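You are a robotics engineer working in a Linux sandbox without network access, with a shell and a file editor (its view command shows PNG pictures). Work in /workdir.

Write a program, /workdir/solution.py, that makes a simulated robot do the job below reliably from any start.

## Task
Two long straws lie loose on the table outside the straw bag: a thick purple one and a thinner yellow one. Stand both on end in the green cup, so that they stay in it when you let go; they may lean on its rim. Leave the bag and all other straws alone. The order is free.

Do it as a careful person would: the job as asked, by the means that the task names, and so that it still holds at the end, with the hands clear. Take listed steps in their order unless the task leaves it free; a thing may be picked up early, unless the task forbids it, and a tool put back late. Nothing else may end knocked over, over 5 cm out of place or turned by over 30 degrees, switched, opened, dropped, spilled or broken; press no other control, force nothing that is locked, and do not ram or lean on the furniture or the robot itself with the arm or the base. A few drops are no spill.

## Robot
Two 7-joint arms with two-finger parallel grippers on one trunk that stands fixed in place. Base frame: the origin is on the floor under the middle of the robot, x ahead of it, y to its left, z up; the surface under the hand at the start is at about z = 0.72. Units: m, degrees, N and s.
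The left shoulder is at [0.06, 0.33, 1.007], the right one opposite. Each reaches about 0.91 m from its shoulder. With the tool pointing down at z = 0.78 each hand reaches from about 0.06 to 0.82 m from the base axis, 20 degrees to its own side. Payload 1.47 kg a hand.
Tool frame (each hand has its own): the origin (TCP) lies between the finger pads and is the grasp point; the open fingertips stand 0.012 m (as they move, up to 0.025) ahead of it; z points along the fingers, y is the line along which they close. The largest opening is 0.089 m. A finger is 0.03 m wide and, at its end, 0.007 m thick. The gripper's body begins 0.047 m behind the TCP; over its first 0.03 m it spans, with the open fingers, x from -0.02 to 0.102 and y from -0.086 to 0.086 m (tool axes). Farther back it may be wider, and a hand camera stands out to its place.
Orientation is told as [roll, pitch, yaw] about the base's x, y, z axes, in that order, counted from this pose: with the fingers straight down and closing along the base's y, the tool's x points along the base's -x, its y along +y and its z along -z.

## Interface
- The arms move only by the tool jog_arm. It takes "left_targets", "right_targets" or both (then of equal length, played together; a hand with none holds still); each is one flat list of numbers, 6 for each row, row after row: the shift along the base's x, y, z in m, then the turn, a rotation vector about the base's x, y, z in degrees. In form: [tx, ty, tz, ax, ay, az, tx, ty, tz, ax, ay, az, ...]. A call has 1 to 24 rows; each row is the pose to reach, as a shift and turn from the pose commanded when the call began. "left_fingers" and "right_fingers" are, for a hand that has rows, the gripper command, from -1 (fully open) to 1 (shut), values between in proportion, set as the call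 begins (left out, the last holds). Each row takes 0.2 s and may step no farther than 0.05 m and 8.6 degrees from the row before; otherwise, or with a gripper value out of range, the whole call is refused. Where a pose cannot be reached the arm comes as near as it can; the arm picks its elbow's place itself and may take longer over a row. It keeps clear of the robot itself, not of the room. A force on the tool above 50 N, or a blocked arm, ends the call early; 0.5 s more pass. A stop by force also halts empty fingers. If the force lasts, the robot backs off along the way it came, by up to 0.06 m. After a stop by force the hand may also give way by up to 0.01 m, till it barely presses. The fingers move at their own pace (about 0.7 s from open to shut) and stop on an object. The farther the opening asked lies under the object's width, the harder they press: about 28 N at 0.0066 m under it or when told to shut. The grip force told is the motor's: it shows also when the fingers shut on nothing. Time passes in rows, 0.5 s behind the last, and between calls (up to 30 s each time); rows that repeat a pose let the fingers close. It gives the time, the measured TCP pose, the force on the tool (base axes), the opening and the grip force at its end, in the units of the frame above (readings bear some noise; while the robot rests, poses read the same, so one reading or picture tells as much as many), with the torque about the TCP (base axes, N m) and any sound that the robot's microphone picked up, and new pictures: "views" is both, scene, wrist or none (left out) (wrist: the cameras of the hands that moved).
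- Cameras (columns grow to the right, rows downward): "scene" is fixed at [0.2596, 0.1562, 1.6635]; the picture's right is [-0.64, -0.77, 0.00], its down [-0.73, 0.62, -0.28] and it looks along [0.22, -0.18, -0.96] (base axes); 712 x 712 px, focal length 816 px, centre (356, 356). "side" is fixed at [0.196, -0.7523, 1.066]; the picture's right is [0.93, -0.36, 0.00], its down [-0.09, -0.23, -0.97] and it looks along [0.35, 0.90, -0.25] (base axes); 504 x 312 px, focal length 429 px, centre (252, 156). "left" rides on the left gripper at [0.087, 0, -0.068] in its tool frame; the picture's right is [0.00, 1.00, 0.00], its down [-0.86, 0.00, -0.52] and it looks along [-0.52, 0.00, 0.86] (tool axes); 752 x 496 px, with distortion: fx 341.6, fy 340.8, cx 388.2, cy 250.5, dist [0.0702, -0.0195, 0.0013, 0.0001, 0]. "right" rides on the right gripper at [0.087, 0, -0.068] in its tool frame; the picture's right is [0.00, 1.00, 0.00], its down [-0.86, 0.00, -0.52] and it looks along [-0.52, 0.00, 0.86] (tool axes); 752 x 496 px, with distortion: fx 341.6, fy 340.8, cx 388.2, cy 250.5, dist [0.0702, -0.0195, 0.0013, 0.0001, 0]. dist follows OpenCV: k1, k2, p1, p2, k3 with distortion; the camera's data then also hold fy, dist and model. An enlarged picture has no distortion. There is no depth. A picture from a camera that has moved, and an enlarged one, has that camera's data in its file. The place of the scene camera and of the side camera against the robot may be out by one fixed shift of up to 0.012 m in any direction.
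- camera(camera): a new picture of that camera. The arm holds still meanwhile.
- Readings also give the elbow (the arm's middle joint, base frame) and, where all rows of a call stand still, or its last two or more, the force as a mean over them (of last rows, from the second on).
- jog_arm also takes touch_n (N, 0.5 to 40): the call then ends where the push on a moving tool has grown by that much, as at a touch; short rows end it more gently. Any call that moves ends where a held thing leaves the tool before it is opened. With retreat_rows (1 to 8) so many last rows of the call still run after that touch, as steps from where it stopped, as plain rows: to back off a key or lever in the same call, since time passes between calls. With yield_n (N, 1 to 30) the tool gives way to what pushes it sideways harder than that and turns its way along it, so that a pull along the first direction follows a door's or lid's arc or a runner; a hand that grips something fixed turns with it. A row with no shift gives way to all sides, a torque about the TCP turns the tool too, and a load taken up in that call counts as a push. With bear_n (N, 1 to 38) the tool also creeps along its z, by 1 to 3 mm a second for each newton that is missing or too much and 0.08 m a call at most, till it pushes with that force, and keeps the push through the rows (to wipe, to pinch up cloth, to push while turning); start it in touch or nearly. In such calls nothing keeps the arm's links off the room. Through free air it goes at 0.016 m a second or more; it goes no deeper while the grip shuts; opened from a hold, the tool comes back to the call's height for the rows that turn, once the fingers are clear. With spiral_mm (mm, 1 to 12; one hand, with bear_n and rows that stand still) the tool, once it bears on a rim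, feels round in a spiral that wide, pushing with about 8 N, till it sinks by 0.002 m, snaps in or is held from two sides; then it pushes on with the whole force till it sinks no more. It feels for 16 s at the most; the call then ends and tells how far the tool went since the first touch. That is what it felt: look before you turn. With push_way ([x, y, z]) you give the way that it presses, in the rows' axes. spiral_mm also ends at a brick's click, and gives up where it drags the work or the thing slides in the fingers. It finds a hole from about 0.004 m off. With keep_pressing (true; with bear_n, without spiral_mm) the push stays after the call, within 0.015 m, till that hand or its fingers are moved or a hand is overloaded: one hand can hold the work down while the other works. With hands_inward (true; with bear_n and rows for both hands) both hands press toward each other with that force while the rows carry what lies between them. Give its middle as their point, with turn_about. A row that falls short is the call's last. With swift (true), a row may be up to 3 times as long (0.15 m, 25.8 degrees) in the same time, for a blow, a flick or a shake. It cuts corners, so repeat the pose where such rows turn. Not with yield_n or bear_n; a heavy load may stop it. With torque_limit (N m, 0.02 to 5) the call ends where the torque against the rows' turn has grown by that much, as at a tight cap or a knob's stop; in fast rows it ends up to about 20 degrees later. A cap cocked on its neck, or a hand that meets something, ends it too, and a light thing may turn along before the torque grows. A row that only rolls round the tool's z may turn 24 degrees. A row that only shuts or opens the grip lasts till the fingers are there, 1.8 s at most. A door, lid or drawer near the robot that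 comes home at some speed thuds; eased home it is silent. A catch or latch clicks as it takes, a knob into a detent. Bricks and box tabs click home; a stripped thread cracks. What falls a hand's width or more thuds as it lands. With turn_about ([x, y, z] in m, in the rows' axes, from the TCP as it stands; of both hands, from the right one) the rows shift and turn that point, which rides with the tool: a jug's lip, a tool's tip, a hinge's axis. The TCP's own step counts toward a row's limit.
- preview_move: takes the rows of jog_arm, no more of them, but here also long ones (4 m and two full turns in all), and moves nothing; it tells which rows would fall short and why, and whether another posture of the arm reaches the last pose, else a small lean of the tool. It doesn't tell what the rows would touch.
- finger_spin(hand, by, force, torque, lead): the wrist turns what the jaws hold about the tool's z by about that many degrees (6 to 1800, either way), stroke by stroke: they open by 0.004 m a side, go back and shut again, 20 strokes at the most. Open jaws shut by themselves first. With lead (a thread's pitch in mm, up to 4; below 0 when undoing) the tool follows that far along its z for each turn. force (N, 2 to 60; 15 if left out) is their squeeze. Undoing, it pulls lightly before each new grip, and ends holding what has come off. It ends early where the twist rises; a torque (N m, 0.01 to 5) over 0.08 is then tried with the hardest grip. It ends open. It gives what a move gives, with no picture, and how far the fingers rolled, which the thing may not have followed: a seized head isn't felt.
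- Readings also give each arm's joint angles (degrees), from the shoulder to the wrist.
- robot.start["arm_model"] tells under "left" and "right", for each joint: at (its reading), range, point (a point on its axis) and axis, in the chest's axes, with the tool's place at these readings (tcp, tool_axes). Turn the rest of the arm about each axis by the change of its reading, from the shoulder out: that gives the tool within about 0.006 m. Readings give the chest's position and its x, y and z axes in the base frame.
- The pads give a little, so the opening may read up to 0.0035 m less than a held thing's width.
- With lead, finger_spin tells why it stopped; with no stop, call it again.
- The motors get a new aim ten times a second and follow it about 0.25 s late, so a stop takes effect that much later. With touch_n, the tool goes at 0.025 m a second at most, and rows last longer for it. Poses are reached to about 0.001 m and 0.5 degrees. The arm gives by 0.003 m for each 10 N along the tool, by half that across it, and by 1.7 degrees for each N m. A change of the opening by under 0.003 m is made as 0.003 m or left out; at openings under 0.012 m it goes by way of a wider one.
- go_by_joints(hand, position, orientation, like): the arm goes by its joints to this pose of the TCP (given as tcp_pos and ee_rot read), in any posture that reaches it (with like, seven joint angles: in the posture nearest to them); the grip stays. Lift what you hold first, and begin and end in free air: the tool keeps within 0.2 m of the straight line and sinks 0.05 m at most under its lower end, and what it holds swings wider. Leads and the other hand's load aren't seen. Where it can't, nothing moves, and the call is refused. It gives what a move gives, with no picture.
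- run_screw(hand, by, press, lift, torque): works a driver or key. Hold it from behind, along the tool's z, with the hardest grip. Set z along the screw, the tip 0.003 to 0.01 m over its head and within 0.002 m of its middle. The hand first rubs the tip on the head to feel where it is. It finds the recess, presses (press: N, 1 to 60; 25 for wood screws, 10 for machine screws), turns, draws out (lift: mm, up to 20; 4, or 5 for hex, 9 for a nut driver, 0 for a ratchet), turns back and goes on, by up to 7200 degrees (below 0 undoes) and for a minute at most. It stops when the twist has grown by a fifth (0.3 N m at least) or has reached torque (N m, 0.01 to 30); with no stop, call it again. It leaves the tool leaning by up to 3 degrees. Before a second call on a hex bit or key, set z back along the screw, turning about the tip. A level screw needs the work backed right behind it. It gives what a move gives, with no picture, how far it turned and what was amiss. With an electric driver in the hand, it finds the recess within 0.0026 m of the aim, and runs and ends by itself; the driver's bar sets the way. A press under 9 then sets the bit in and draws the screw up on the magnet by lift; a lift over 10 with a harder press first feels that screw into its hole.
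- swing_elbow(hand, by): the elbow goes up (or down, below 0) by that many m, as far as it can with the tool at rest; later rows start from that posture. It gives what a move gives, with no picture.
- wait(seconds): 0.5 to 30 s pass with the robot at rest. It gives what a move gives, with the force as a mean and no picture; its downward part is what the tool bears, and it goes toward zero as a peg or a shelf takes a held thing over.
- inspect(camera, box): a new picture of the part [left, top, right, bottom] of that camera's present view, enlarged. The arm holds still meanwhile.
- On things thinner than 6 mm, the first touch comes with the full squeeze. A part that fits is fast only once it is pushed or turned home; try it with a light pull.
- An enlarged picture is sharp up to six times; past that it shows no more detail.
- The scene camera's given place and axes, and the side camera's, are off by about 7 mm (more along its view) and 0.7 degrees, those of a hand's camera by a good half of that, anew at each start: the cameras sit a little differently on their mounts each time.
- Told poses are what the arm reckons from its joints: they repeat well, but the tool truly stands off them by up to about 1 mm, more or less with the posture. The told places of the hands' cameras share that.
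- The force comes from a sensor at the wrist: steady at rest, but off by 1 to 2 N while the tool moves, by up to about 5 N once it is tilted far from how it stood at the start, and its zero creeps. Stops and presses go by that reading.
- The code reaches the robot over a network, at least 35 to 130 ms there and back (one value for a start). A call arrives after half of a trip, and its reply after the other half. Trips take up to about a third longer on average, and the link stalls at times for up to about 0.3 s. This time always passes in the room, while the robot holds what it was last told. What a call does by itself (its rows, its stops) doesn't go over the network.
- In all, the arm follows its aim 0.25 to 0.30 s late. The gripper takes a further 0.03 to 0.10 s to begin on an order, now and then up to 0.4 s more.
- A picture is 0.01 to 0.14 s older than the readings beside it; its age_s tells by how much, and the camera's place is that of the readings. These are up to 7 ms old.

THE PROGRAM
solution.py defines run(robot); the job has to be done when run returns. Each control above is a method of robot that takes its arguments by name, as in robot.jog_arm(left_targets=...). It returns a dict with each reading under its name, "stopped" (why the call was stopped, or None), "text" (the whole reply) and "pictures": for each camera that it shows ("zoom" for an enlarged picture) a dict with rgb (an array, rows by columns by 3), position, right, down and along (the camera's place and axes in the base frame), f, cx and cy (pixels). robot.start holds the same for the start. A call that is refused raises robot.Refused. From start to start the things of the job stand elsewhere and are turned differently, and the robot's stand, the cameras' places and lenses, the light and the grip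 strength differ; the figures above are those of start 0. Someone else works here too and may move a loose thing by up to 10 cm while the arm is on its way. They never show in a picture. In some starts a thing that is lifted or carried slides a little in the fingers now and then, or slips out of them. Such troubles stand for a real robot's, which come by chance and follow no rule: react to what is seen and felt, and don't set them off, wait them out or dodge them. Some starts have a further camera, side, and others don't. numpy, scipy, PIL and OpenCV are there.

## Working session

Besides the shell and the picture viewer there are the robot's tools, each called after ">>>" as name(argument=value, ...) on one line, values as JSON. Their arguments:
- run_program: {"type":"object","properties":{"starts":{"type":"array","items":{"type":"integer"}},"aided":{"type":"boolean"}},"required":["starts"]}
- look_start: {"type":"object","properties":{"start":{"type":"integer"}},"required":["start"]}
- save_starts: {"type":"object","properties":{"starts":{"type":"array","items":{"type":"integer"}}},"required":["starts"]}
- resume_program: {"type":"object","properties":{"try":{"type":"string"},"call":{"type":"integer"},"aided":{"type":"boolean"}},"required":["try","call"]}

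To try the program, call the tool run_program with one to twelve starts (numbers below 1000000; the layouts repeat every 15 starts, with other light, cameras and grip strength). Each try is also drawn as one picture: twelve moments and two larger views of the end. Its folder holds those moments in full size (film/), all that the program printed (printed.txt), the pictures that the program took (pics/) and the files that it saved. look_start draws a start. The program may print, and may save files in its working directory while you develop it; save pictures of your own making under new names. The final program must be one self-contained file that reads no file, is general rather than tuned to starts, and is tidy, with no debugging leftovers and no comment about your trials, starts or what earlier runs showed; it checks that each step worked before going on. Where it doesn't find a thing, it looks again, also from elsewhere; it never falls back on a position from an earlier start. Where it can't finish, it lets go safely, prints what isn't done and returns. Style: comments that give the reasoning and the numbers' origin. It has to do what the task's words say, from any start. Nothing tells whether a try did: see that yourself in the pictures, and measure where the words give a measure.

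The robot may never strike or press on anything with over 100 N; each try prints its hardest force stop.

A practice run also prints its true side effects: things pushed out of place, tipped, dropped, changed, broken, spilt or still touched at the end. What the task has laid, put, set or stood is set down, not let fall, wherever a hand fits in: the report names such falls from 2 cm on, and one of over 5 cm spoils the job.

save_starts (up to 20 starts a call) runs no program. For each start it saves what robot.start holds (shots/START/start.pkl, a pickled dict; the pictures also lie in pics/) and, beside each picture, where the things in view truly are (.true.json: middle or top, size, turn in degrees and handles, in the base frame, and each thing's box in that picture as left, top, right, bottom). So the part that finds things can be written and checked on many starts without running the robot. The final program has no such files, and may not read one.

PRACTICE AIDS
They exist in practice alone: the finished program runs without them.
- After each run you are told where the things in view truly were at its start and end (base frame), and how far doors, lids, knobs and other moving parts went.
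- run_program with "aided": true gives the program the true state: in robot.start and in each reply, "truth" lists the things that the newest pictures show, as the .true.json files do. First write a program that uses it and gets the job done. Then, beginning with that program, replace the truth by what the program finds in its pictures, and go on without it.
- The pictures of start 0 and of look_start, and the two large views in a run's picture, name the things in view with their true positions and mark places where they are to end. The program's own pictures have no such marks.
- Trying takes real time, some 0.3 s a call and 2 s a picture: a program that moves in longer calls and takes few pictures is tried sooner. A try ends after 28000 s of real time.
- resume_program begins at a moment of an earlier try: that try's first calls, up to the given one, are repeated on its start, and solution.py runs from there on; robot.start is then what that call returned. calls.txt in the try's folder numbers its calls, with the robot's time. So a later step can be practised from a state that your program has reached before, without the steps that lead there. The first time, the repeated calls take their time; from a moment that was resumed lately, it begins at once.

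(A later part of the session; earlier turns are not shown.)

```bash
cd /workdir; cat dev/src/a_head.py dev/src/b_see.py
```

```text
"""Stand the purple and the yellow straw in the green cup.

Each straw is pinched lightly where it lies, turned upright, lowered to the cup's
floor and leant against the rim before the fingers open. The idle hand's camera
watches the cup meanwhile. Lengths are in m, angles in degrees, forces in N.
"""
from collections import namedtuple
from contextlib import suppress
from itertools import product

import cv2
import numpy as np
from scipy.optimize import least_squares
from scipy.spatial.transform import Rotation

UP = np.array([0.0, 0.0, 1.0])

# ------------------------------------------------------------------ the things
# Sizes and colours are measured from pictures. A colour is (lowest hue, highest
# hue, lowest saturation, lowest brightness), taking the table top as white.
TABLE_Z = 0.72
TABLE_MIDDLE = np.array([0.58, 0.0, TABLE_Z])
Straw = namedtuple("Straw", "name length width colour")
STRAWS = (Straw("purple", 0.24, 0.012, (250, 295, 0.22, 0.15)),
          Straw("yellow", 0.26, 0.008, (47.5, 66, 0.32, 0.25)))
CUP_COLOUR = (78, 130, 0.16, 0.03)
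CUP_HEIGHT, CUP_FLOOR = 0.102, 0.004        # rim and inner floor, over the table
CUP_OUTER = (0.038, 0.044)                  # radius at the base and at the rim
CUP_INNER = (0.0345, 0.042)
# With the fingertips on the table, a straw lies at this place between the pads (tool frame).
PINCH = np.array([0, 0, 0.023])


# -------------------------------------------------------------------- geometry
def unit(v):
    return v / np.linalg.norm(v, axis=-1, keepdims=True)


def level(angle):
    """Level unit vector(s) at this angle from the base's x."""
    a = np.radians(angle)
    return np.stack([np.cos(a), np.sin(a), np.zeros_like(a)], axis=-1)


def bearing(v):
    return np.degrees(np.arctan2(v[1], v[0]))


def span(a, b):
    """Distance between two places, seen from above."""
    return float(np.linalg.norm((a - b)[:2]))


def turn_onto(a, b):
    """The smallest rotation that takes the unit vector a onto b."""
    axis = np.cross(a, b)
    sine = np.linalg.norm(axis)
    return Rotation.from_rotvec(axis / max(sine, 1e-9) * np.arctan2(sine, a @ b))


def distance_to_segment(points, a, b):
    share = np.clip((points - a) @ (b - a) / ((b - a) @ (b - a)), 0, 1)
    return np.linalg.norm(points - a - share[..., None] * (b - a), axis=-1)


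def lack(amount, wanted):
    """By how much an amount falls short; planning costs are sums of these."""
    return np.maximum(wanted - amount, 0)


def on_work_area(points):
    """True for places over the table that the arms can get near."""
    x, y = points[..., 0], points[..., 1]
    return (x > 0.12) & (x < 1.03) & (abs(y) < 0.6)


# ------------------------------------------------------------------ perception
class View:
    """One picture, freed of lens distortion and colour cast, with its camera."""

    def __init__(self, picture):
        self.eye = np.array(picture["position"], float)
        self.axes = np.array([picture[k] for k in ("right", "down", "along")], float)
        self.f = picture["f"]
        self.lens = np.array([[self.f, 0, picture["cx"]],
                              [0, picture.get("fy", self.f), picture["cy"]], [0, 0, 1]])
        rgb = picture["rgb"]
        if picture.get("dist") is not None:
            rgb = cv2.undistort(rgb, self.lens, np.array(picture["dist"], float))
        self.size = np.array(rgb.shape[1::-1])
        rgb = cv2.GaussianBlur(rgb.astype(np.float32), (0, 0), 0.8)   # against grain
        self.rgb = rgb / self.table_colour(rgb)
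        self.hsv = cv2.cvtColor(self.rgb, cv2.COLOR_RGB2HSV)

    def table_colour(self, rgb):
        """The table is grey and fills most of its part of any picture."""
        grid = np.mgrid[:self.size[0]:8, :self.size[1]:8].reshape(2, -1).T
        colours = rgb[grid[:, 1], grid[:, 0]]
        near = (abs(self.at_height(grid, TABLE_Z) - TABLE_MIDDLE) < 0.35).all(axis=1)
        if near.sum() >= 50:
            colours = colours[near]
        light = colours.sum(axis=1)
        bright = colours[light >= np.percentile(light, 50)]      # not fingers or shade
        return np.maximum(np.median(bright, axis=0), 1)

    def pixels(self, points):
        seen = (points - self.eye) @ self.axes.T @ self.lens.T
        return seen[..., :2] / np.maximum(seen[..., 2:], 1e-6)

    def rays(self, pixels):
        ones = np.ones(np.shape(pixels)[:-1] + (1,))
        return np.concatenate([pixels, ones], axis=-1) @ np.linalg.inv(self.lens).T @ self.axes

    def on_plane(self, pixels, point, normal):
        """Where the pixels' rays meet a plane; far away for those that don't."""
        rays, gap = self.rays(pixels), (point - self.eye) @ normal
        return self.eye + rays / np.maximum(rays @ normal / gap, 1e-6)[..., None]

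    def at_height(self, pixels, z):
        return self.on_plane(pixels, z * UP, UP)

    def pixel_size(self, points):
        return np.maximum((points - self.eye) @ self.axes[2], 0.01) / self.f

    def sample(self, image, points, outside):
        """The image's values at these places; `outside` for those out of view."""
        at = np.rint(self.pixels(points))
        inside = ((at >= 0) & (at < self.size)).all(axis=-1)
        at = np.clip(at, 0, self.size - 1).astype(int)
        return np.where(inside, image[at[..., 1], at[..., 0]], outside)

    def mask(self, colour):
        hue, saturation, brightness = np.moveaxis(self.hsv, -1, 0)
        return ((hue > colour[0]) & (hue < colour[1]) & (saturation > colour[2])
                & (brightness > colour[3])).astype(np.uint8)

    def gaps(self, mask):
        """A function that tells how far places lie beside the mask in this picture."""
        distances = cv2.distanceTransform(1 - mask, cv2.DIST_L2, 3)
        return lambda points, outside: np.nan_to_num(
            self.sample(distances, points, np.nan) * self.pixel_size(points), nan=outside)


def blobs(mask, most):
    """The pixels (column, row) of the mask's largest patches."""
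    _, labels, stats, _ = cv2.connectedComponentsWithStats(mask)
    areas = stats[1:, cv2.CC_STAT_AREA]
    return [np.argwhere(labels == k + 1)[:, ::-1].astype(float)
            for k in np.argsort(-areas)[:most] if areas[k] >= 25]


def find_cup(view):
    """The middle of the cup's base, from fitting its outline; None if not seen."""
    ring = level(np.arange(0, 360, 10.0))
    body = np.vstack([CUP_OUTER[0] * ring, CUP_OUTER[1] * ring + CUP_HEIGHT * UP])
    ways = ring[:, :2].T
    green = cv2.morphologyEx(view.mask(CUP_COLOUR), cv2.MORPH_OPEN, np.ones((2, 2)))
    # Join the parts that a straw across the cup cuts apart.
    joined = cv2.dilate(green, np.ones((13, 13)))
    for patch in blobs(joined, 4):
        patch = patch[green[patch[:, 1].astype(int), patch[:, 0].astype(int)] > 0]
        guess = view.at_height(patch.mean(axis=0), TABLE_Z + 0.6 * CUP_HEIGHT)
        if not on_work_area(guess):
            continue
        extent = (patch @ ways).max(axis=0)

        def misfit(xy):
            outline = view.pixels(body + [xy[0], xy[1], TABLE_Z])
            return ((outline @ ways).max(axis=0) - extent) * view.pixel_size(guess)

        # The robust loss passes over the cup's loops and over hidden stretches.
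        fit = least_squares(misfit, guess[:2], loss="cauchy", f_scale=0.0015, x_scale=0.01)
        if np.mean(abs(fit.fun) < 0.004) >= 0.7:
            return np.array([*fit.x, TABLE_Z])
    return None


def locate_cup(views, sightings):
    """The best place for the cup from what find_cup gave for each view, or None."""
    seen = [(view, cup) for view, cup in zip(views, sightings) if cup is not None]
    if not seen:
        return None
    # Keep to the sighting that most others bear out; the cameras differ by up to 0.04.
    groups = [[other for other in seen if span(other[1], cup) < 0.05] for _, cup in seen]
    total, weighted = np.zeros((2, 2)), np.zeros(2)
    for view, cup in max(groups, key=len):
        # A camera tells the place across its line of sight, the better the nearer it is.
        sight = cup - view.eye
        weight = (np.eye(3) - np.outer(unit(sight), unit(sight)))[:2, :2] / (sight @ sight)
        total += weight
        weighted += weight @ cup[:2]
    return np.r_[np.linalg.solve(total, weighted), TABLE_Z]


Strip = namedtuple("Strip", "middle way seen")     # seen: the length that shows
Rod = namedtuple("Rod", "foot way")                # a straw by one end and its direction


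def find_strip(view, straw, point, normal, allowed):
    """The straw as a strip of its colour in a known plane; None if not seen."""
    mask = view.mask(straw.colour)
    points = view.on_plane(np.argwhere(mask)[:, ::-1], point, normal)
    points = points[allowed(points)]
    best, best_cover = None, 0.3 * straw.length    # the cup's ornaments are shorter
    for patch in blobs(mask, 8):
        strip = view.on_plane(patch, point, normal)
        strip = strip[allowed(strip)]
        if len(strip) < 25:
            continue
        band = straw.width + 2 * view.pixel_size(strip.mean(axis=0))
        for _ in range(3):     # take in the pieces that lie in line with the patch
            middle = strip.mean(axis=0)
            way = np.linalg.eigh(np.cov(strip.T))[1][:, -1]
            aside = abs((points - middle) @ np.cross(normal, way))
            near = abs((points - middle) @ way) < straw.length
            strip = points[near & (aside < band)]
            if len(strip) < 25:
                break
        # Beside a straw its colour ends; on a wall or a sponge it goes on.
        if len(strip) < max(25, 0.8 * np.sum(near & (aside < 2 * band))):
            continue
        # Of the 2 mm steps along the line, keep the best filled stretch as long as
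        # the straw, with a tenth to spare for the errors of scale.
        steps = np.unique(np.rint((strip - middle) @ way / 0.002)) * 0.002
        ends = np.searchsorted(steps, steps + 1.1 * straw.length)
        first = np.argmax(ends - np.arange(len(steps)))
        steps = steps[first:ends[first]]
        cover = np.minimum(np.diff(steps), 0.006).sum()
        if cover > best_cover:
            best_cover = cover
            best = Strip(middle + way * (steps[0] + steps[-1]) / 2, way, steps[-1] - steps[0])
    return best


def whole_straw(strip, straw, expected):
    """The straw that covers the strip; where an end is hidden, the nearest to expected."""
    way = strip.way if strip.way @ expected.way >= 0 else -strip.way
    foot = strip.middle - way * straw.length / 2
    slack = lack(strip.seen, straw.length) / 2
    return Rod(foot + way * np.clip((expected.foot - foot) @ way, -slack, slack), way)


def find_lying(view, straw):
    return find_strip(view, straw, (TABLE_Z + straw.width / 2) * UP, UP, on_work_area)


def locate_lying(views, straw):
    """The straw on the table, as a Rod, or None. Two views have to agree on it: a straw
    that is not on the table falls on another place of it for each camera."""
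    seen = [(view, find_lying(view, straw)) for view in views]
    seen = [(view, strip) for view, strip in seen if strip]
    best, best_merit = None, 0
    for view, strip in seen:
        agreeing = [other for _, other in seen if abs(other.way @ strip.way) > 0.98
                    and abs((other.middle - strip.middle) @ np.cross(UP, strip.way)) < 0.035]
        # A steep view of its whole length places it best.
        merit = unit(view.eye - strip.middle)[2] - 4 * abs(strip.seen - straw.length)
        if len(agreeing) >= 2 and merit > best_merit:
            best, best_merit = Rod(strip.middle - strip.way * straw.length / 2, strip.way), merit
    return best


def find_top(view, straw, pose, way):
    """How far a held straw, running along `way`, stands out over the fingers in that
    hand's own picture; None if none is there. The picture ends at about 0.09. A straw
    that lies on the table shows in the same place, but less than half as wide."""
    lengths, across = np.arange(0.02, 0.1, 0.001), np.arange(-0.015, 0.015, 0.0005)
    points = PINCH + lengths[:, None, None] * way + across[:, None] * [0, 1, 0]
    shown = view.sample(view.mask(straw.colour), pose.place + points @ pose.axes.T, 0)
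    full = shown.sum(axis=1) * 0.0005 > 0.6 * straw.width
    return lengths[full].max() if full[:10].any() else None


def find_held(side_view, own_view, straw, pose, expected):
    """The held straw as a Rod in the tool's frame, or None. The flat pads keep it in the
    tool's x-z plane, so one view from the side tells how it has slid or swung."""
    def in_reach_of_hand(points):      # what is lower than the rim may be an ornament
        return ((np.linalg.norm(points - pose.place, axis=-1) < 0.3)
                & (points[..., 2] > TABLE_Z + CUP_HEIGHT))

    strip = find_strip(side_view, straw, pose.place, pose.axes[:, 1], in_reach_of_hand)
    if not strip:
        return None
    foot, way = whole_straw(Strip((strip.middle - pose.place) @ pose.axes,
                                  strip.way @ pose.axes, strip.seen), straw, expected)
    if distance_to_segment(PINCH, foot, foot + straw.length * way) > 0.03:
        return None
    # The hand's own camera is five times nearer, and so tells the length better.
    top = find_top(own_view, straw, pose, way)
    grip = straw.length - top if top and top < 0.085 else (PINCH - foot) @ way
    return Rod(PINCH - grip * way, way)


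def disc(radius, step):
    grid = np.mgrid[-radius:radius:step, -radius:radius:step, 0:1].reshape(3, -1).T
    return grid[np.linalg.norm(grid, axis=1) <= radius]


def find_standing(views, sightings, straw, cup):
    """The straw in the cup, as a Rod, or None. All lines from the cup's floor through
    its mouth are tried; the part over the rim has to show in two views at least."""
    feet = disc(CUP_INNER[0] - straw.width / 2, 0.007) + CUP_FLOOR * UP
    exits = disc(CUP_INNER[1], 0.004) + CUP_HEIGHT * UP
    ways = unit(exits[None] - feet[:, None]).reshape(-1, 3)
    feet = np.repeat(feet, len(exits), axis=0)
    lengths = np.linspace(0.13, straw.length - 0.01, 8)
    points = feet[:, None] + ways[:, None] * lengths[:, None]
    shown = []
    for view, own in zip(views, sightings):
        # Counted from the cup as this view has it, the camera's own error drops out.
        base = own if own is not None and span(own, cup) < 0.035 else cup
        gaps = view.gaps(view.mask(straw.colour))(points + base, 1.0)
        shown.append(np.clip(1 - gaps / 0.02, 0, 1).mean(axis=1))
    shown = np.sort(shown, axis=0)
    best = np.argmax(shown[-2] + shown.sum(axis=0))
    return Rod(cup + feet[best], ways[best]) if shown[-2, best] > 0.7 else None


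def free_room(views, straw):
    """A function that tells how far places are from any thing but this straw. The bare
    table is smooth and grey, and even clear glass shows edges on it; a place is free as
    far as any one view shows only bare table around it."""
    gaps = []
    for view in views:
        contrast = cv2.morphologyEx(np.log(view.rgb + 0.1), cv2.MORPH_GRADIENT, np.ones((3, 3)))
        things = ((contrast.max(axis=-1) > 0.1)          # over the grain and soft shadows
                  | (view.hsv[..., 1] > 0.35) | (view.hsv[..., 2] < 0.2))
        own = cv2.dilate(view.mask(straw.colour), np.ones((13, 13)))
        things = (things & (own == 0)).astype(np.uint8)
        gaps.append(view.gaps(cv2.medianBlur(things, 3)))
    return lambda points: np.max([gap(points, 0.0) for gap in gaps], axis=0)
```

```bash
cd /workdir; cat dev/src/c_arm.py dev/src/d_plan.py
```

```text
# -------------------------------------------------------------------- the arms
Pose = namedtuple("Pose", "place axes")     # the TCP, and the tool's axes as columns
RPY_ZERO = np.diag([-1.0, 1.0, -1.0])       # the tool's axes at roll = pitch = yaw = 0
WIDE_OPEN = 0.089
CAMERA_PLACE, CAMERA_GAZE = np.array([0.087, 0, -0.068]), unit(np.array([-0.52, 0, 0.86]))
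# From the arm model: upper arm and forearm stretch to 0.649; their end lies 0.247
# behind the TCP and 0.076 off the tool's axis.
STRETCH, WRIST_BACK, WRIST_ASIDE = 0.649, 0.247, 0.076
# Free moves run at this height: go_by_joints may sink 0.05 under it, and the fingers
# still clear an upright straw. A hand that points down gets this far out up there.
TRAVEL_Z, TRAVEL_RADIUS = 1.10, 0.56
# The last joint stops at 175 either way; the elbow, swung out, adds 25 on one side.
LEAST_TWIST = -163


class Setback(Exception):
    """A step did not work out; the job is taken up again from a new look."""


def tool_axes(heading, pitch):
    """Fingers down and x along the heading; then the fingers pitched toward it."""
    ahead, pitch = level(heading), np.radians(pitch)
    x = np.cos(pitch) * ahead + np.sin(pitch) * UP
    z = np.sin(pitch) * ahead - np.cos(pitch) * UP
    return np.column_stack([x, np.cross(z, x), z])


def shifted(pose, by):
    return Pose(pose.place + by, pose.axes)


def turn_between(a, b):
    """The rotation vector from one pose's axes to another's."""
    return Rotation.from_matrix(b.axes @ a.axes.T).as_rotvec(degrees=True)


class Arm:
    """One arm with its gripper; every move is checked against the readings."""

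    def __init__(self, robot, side):
        start = robot.start
        self.robot, self.side, self.readings = robot, side, start
        self.outward = 1 if side == "left" else -1
        self.home_twist = 90       # paths keep within half a turn of it
        self.shoulder = (np.array(start["arm_model"][side]["point"][0])
                         @ np.array(start["chest axes"]) + start["chest position"])

    def read(self, name):
        return self.readings[f"{self.side}_{name}"]

    @property
    def pose(self):
        turn = Rotation.from_euler("xyz", self.read("ee_rot"), degrees=True)
        return Pose(np.array(self.read("tcp_pos")), turn.as_matrix() @ RPY_ZERO)

    def spare_reach(self, pose):
        """How much farther the arm could stretch at this pose; below 0 if out of reach."""
        fingers = pose.axes[:, 2]
        arm = self.shoulder - (pose.place - WRIST_BACK * fingers)
        along = arm @ fingers
        return STRETCH - np.hypot(along, np.linalg.norm(arm - along * fingers) - WRIST_ASIDE)

    def twist(self, pose, least=LEAST_TWIST):
        """The tool's turn about its z: 0 with x pointing away from the shoulder, rising
        as x turns inward."""
        x = turn_onto(pose.axes[:, 2], -UP).apply(pose.axes[:, 0])
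        twist = self.outward * (bearing(pose.place - self.shoulder) - bearing(x))
        return (twist - least) % 360 + least

    def heading(self, place, twist):
        return bearing(place - self.shoulder) - self.outward * twist

    def path(self, start, goal, step=0.04, turn_step=6.0):
        """Poses along a straight line. Twist and tilt change apart from each other,
        so that the wrist never turns through its end stop behind."""
        def split(pose):
            heading = self.heading(pose.place, self.twist(pose, self.home_twist - 180))
            down = tool_axes(heading, 0)
            tilt = Rotation.from_matrix(down.T @ pose.axes).as_rotvec(degrees=True)
            return np.r_[pose.place, heading, tilt]

        a, b = split(start), split(goal)
        rows = max(np.linalg.norm((b - a)[:3]) / step, np.linalg.norm((b - a)[3:]) / turn_step)
        return [Pose(x[:3], tool_axes(x[3], 0) @ Rotation.from_rotvec(x[4:], degrees=True).as_matrix())
                for x in np.linspace(a, b, int(rows) + 2)[1:]]

    def within_travel(self, pose):
        """The pose raised to the travel height, and drawn in as far as that needs."""
        out = (pose.place - self.shoulder) * [1, 1, 0]
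        place = self.shoulder + out * min(1, TRAVEL_RADIUS / np.linalg.norm(out))
        return Pose(np.r_[place[:2], TRAVEL_Z], pose.axes)

    def looking(self, target, place):
        """A pose over `place` with the target in the middle of the hand's picture."""
        place = self.within_travel(Pose(place, None)).place
        twist = self.twist(Pose(place, tool_axes(bearing(place - target), 0)))
        axes = tool_axes(self.heading(place, np.clip(twist, -130, 130)), 0)
        for _ in range(3):     # the camera's own place moves as the tool turns
            gaze = unit(target - place - axes @ CAMERA_PLACE)
            axes = turn_onto(axes @ CAMERA_GAZE, gaze).as_matrix() @ axes
        return Pose(place, axes)

    def is_at(self, pose):
        """Poses are reached to 0.001 and 0.5 degrees; several times that is a miss."""
        return (np.linalg.norm(self.pose.place - pose.place) < 0.005
                and np.linalg.norm(turn_between(self.pose, pose)) < 3)

    def rows(self, poses):
        here = self.pose
        rows = [np.r_[pose.place - here.place, turn_between(here, pose)] for pose in poses]
        return {f"{self.side}_targets": np.concatenate(rows).tolist()}

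    def can_pass(self, poses):
        return "every row is in reach" in self.robot.preview_move(**self.rows(poses))["text"]

    def follow(self, goal, step=0.04, **options):
        """Go to the goal; the reason if the robot stopped on the way, else None."""
        poses = self.path(self.pose, goal, step)
        for first in range(0, len(poses), 24):
            part = poses[first:first + 24]
            self.readings = self.robot.jog_arm(**self.rows(part), **options)
            if self.readings["stopped"]:
                return self.readings["stopped"]
            if not self.is_at(part[-1]):
                raise Setback(f"the {self.side} arm fell short of its pose")
        return None

    def move(self, goal, step=0.04, **options):
        stopped = self.follow(goal, step, **options)
        if stopped:
            raise Setback(stopped)

    def swing(self, goal):
        """Go to a high pose, and take up a plain posture there: the elbow up, or out for
        a large twist. From it, all joints have room for the moves that follow."""
        base_turn, twist = -self.outward * bearing(goal.place - self.shoulder), self.twist(goal)
        like = [base_turn, 20, 0, 100, 0, 80, -twist]
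        if twist > 135:
            like = [base_turn - 60, 25, 65, 100, -25, 80, 20 - twist]
        self.home_twist = twist / 2
        rpy = Rotation.from_matrix(goal.axes @ RPY_ZERO).as_euler("xyz", degrees=True)
        try:
            self.readings = self.robot.go_by_joints(
                hand=self.side, position=goal.place.tolist(), orientation=rpy.tolist(),
                like=[float(angle) for angle in like])
        except self.robot.Refused:
            pass               # nothing has moved; the straight way may still do
        if not self.is_at(goal):
            self.move(goal)

    def set_opening(self, width):
        self.readings = self.robot.jog_arm(**{f"{self.side}_targets": [0.0] * 6,
                                              f"{self.side}_fingers": 1 - 2 * width / WIDE_OPEN})

    def grip_force(self):
        """The mean of three readings, as one alone is as noisy as a light grip is strong."""
        forces = [self.read("finger_force")]
        for _ in range(2):
            self.readings = self.robot.wait(seconds=0.5)
            forces.append(self.read("finger_force"))
        return np.mean(forces)


# -------------------------------------------------------------------- planning
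# Balls (x, y, z, radius; tool frame) that cover the half open hand: fingertips, fingers,
# links, camera, body and wrist.
HAND = np.array([[0, -0.024, 0.012, 0.014], [0, 0.024, 0.012, 0.014],
                 [0, -0.03, -0.02, 0.02], [0, 0.03, -0.02, 0.02],
                 [0, -0.05, -0.06, 0.03], [0, 0.05, -0.06, 0.03],
                 [0.045, 0, -0.075, 0.03], [0.085, 0, -0.075, 0.028],
                 [0, 0, -0.09, 0.045], [-0.03, 0, -0.1, 0.032], [0, 0, -0.15, 0.045],
                 [0, 0, -0.22, 0.055], [-WRIST_ASIDE, 0, -WRIST_BACK, 0.05]])
FINGERTIP, HALF_FINGER = 0.025, 0.015       # of the nearly shut fingers: ahead, and along x
# The hand takes the straw this far off square. With the straw upright it then still points
# down a little, which keeps the wrist off the table and gives the longest reach.
SLANT = 12.0
# Grip places, from the straw's top, the best first. At the first the hand's camera still
# sees that end; the last keeps the fingers 0.03 over the rim.
FROM_TOP = (0.072, 0.055, 0.09)
SHORTEST_GRIP = 0.13        # from the foot; with less the hand would meet the rim
HOVER = 0.13        # over the grasp: from here the hand's camera sees the whole straw
# A free straw leans about 33 degrees in this cup. It is let go at this lean, which still
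# leaves 0.014 to the wall at both ends for the cameras' errors.
LEAN = 18.0
WALL_X = 0.98       # the table ends at a wall
Grasp = namedtuple("Grasp", "arm pose grip")
Placing = namedtuple("Placing", "before above inside away")


def grasp_pose(lying, grip):
    """The fingertips' lower corners on the table, the camera toward the straw's top."""
    axes, slant = tool_axes(bearing(lying.way), -SLANT), np.radians(SLANT)
    place = lying.foot + grip * lying.way - axes @ PINCH
    place[2] = TABLE_Z + FINGERTIP * np.cos(slant) + HALF_FINGER * np.sin(slant)
    return Pose(place, axes)


def as_grasped(grip):
    """The straw in the tool's frame, as grasp_pose takes it."""
    way = np.array([np.cos(np.radians(SLANT)), 0, -np.sin(np.radians(SLANT))])
    return Rod(PINCH - grip * way, way)


def in_base(pose, held):
    return Rod(pose.place + pose.axes @ held.foot, pose.axes @ held.way)


def straw_balls(straw, held):
    along = np.linspace(0, straw.length, 25)[:, None]
    return np.column_stack([held.foot + along * held.way, np.full(25, straw.width / 2)])


def centres(poses, balls):
    return np.array([pose.place + balls[:, :3] @ pose.axes.T for pose in poses])


def clearance(poses, balls, standing):
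    """The least gap between the balls, at these poses, and the straws in the cup."""
    gaps = [distance_to_segment(centres(poses, balls), rod.foot, rod.foot + straw.length * rod.way)
            - balls[:, 3] - straw.width / 2 for straw, rod in standing.items()]
    return min([gap.min() for gap in gaps], default=1.0)


def crowding(pose, balls, room):
    """How far the low ones of the balls come within 0.01 of things on the table."""
    places = centres([pose], balls)[0]
    low = places[:, 2] < TABLE_Z + 0.13
    return lack(room(places[low]), balls[low, 3] + 0.01).sum()


def placing(held, spot, heading, side, forward):
    """The poses that stand the held straw about `spot` of the cup's base. It enters
    tipped `forward`, and leans over to one side on its way down."""
    slant = np.degrees(np.arctan2(-held.way[2], held.way[0]))
    axes = tool_axes(heading, 90 - slant - forward)
    upright = axes @ held.way
    leant = unit(upright + np.tan(np.radians(LEAN)) * side * level(heading + 90))
    turned = turn_onto(upright, leant).as_matrix() @ axes
    # It passes the spot 0.042 up, where that leaves floor and rim the same gap. The
    # foot's middle stays 0.003 up, which puts its lower edge on the floor.
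    foot = spot + 0.042 * UP - leant * (0.042 - CUP_FLOOR - 0.003) / leant[2]
    inside = Pose(foot - turned @ held.foot, turned)
    above = Pose(spot + (CUP_HEIGHT + 0.035) * UP - axes @ held.foot, axes)
    return Placing(shifted(above, 0.08 * UP - 0.1 * level(heading)), above, inside,
                   shifted(inside, -0.08 * turned[:, 2]))


def reach_at_cup(arm, cup, grip):
    heading = bearing(cup - arm.shoulder)
    return max(min(map(arm.spare_reach, placing(as_grasped(grip), cup, heading, 1, forward)))
               for forward in (8, -4))


def choose_grasp(arms, straw, scene, failed):
    """The hand, end and grip place with the most reach and room, or None."""
    lying, room = scene.lying[straw], free_room(scene.views, straw)
    ends = (lying, Rod(lying.foot + straw.length * lying.way, -lying.way))
    best, least = None, np.inf
    for arm, end, from_top in product(arms, ends, FROM_TOP):
        grip = straw.length - from_top
        pose = grasp_pose(end, grip)
        hover = shifted(pose, HOVER * UP)
        reach = min(arm.spare_reach(pose), arm.spare_reach(hover))
        spare_twist = 180 - abs(arm.twist(pose) - LEAST_TWIST - 180)
        if reach < 0.003:
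            continue
        way_up = arm.path(pose, hover) + arm.path(hover, arm.within_travel(hover))
        balls = np.vstack([HAND, straw_balls(straw, as_grasped(grip))])
        at_cup = reach_at_cup(arm, scene.cup, grip)
        tried = sum(other.arm is arm and span(other.pose.place, pose.place) < 0.03
                    for other in failed)
        cost = (lack(reach, 0.04) + lack(at_cup, 0.04) + 0.15 * (at_cup < 0.005)
                + 3 * crowding(pose, HAND, room)
                + 4 * lack(clearance(way_up, balls, scene.standing), 0.025)
                + 0.00005 * lack(spare_twist, 180) + 0.001 * lack(spare_twist, 25)
                + 0.5 * abs(from_top - FROM_TOP[0]) + 0.01 * span(pose.place, arm.shoulder)
                + 0.05 * tried)
        if cost < least:
            best, least = Grasp(arm, pose, grip), cost
    return best


def choose_placing(arm, straw, held, cup, standing, lying):
    """The way into the cup with the most room that the arm can go, or None."""
    # A straw that is in the cup crosses its middle; the next one has to pass beside it.
    offsets = 0.013 * level(np.arange(0, 360, 45.0)) if standing else [np.zeros(3)]
    balls, options = straw_balls(straw, held), []
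    for turn, side, forward, offset in product(
            (0, -15, 15, -30, 30, -45, 45), (1, -1), (8, -4), offsets):
        route = placing(held, cup + offset, bearing(cup - arm.shoulder) + turn, side, forward)
        reach = min(map(arm.spare_reach, route))
        if reach < 0:
            continue
        way_in = (arm.path(route.before, route.above)
                  + arm.path(route.above, route.inside, step=0.025))
        rod = in_base(route.inside, held)
        at_rim = rod.foot + rod.way * (CUP_HEIGHT - CUP_FLOOR) / rod.way[2]
        to_wall = min(CUP_INNER[0] - span(rod.foot, cup), CUP_INNER[1] - span(at_rim, cup))
        lowest = (centres([route.inside], HAND)[0, :, 2] - HAND[:, 3]).min()
        top = cup + 0.11 * unit(rod.way * [1, 1, 0])       # where it ends, seen from above
        cost = (lack(reach, 0.04) + 0.0002 * abs(turn)
                + lack(STRETCH - max(map(arm.spare_reach, route)), 0.22)    # elbow folded up
                + 4 * lack(clearance(way_in + [route.away], HAND, standing), 0.04)
                + 2 * lack(clearance(way_in, balls, standing), 0.008)
                + 3 * lack(to_wall - straw.width / 2, 0.014)
                + 0.3 * lack(lowest, TABLE_Z + CUP_HEIGHT + 0.03)   # over glasses and the like
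                + lack(WALL_X, top[0]))
        for other, flat in lying.items():      # leave the way free for the straw to come
            gap = distance_to_segment(top, flat.foot, flat.foot + other.length * flat.way)
            cost += 0.4 * lack(gap, 0.14) + 0.3 * lack(span(top, 0 * UP), span(cup, 0 * UP))
        options.append((cost, route))
    options.sort(key=lambda option: option[0])
    return next((route for _, route in options[:24] if arm.can_pass(route)), None)


def choose_resting_place(arm, straw, grip, views):
    """A pose that lays the held straw on bare table where both arms reach it."""
    room = free_room(views, straw)
    balls = np.vstack([HAND, straw_balls(straw, as_grasped(grip))])
    poses = []
    for x, y, twist in product((0.48, 0.42, 0.54), (0, -0.08, 0.08, -0.16, 0.16),
                               (0, -35, 35, -70, 70)):
        middle = np.array([x, y, TABLE_Z])
        way = level(arm.heading(middle, twist))
        poses.append(grasp_pose(Rod(middle - way * straw.length / 2, way), grip))
    return min(poses, key=lambda pose: crowding(pose, balls, room)
               + lack(arm.spare_reach(shifted(pose, HOVER * UP)), 0.04))
```

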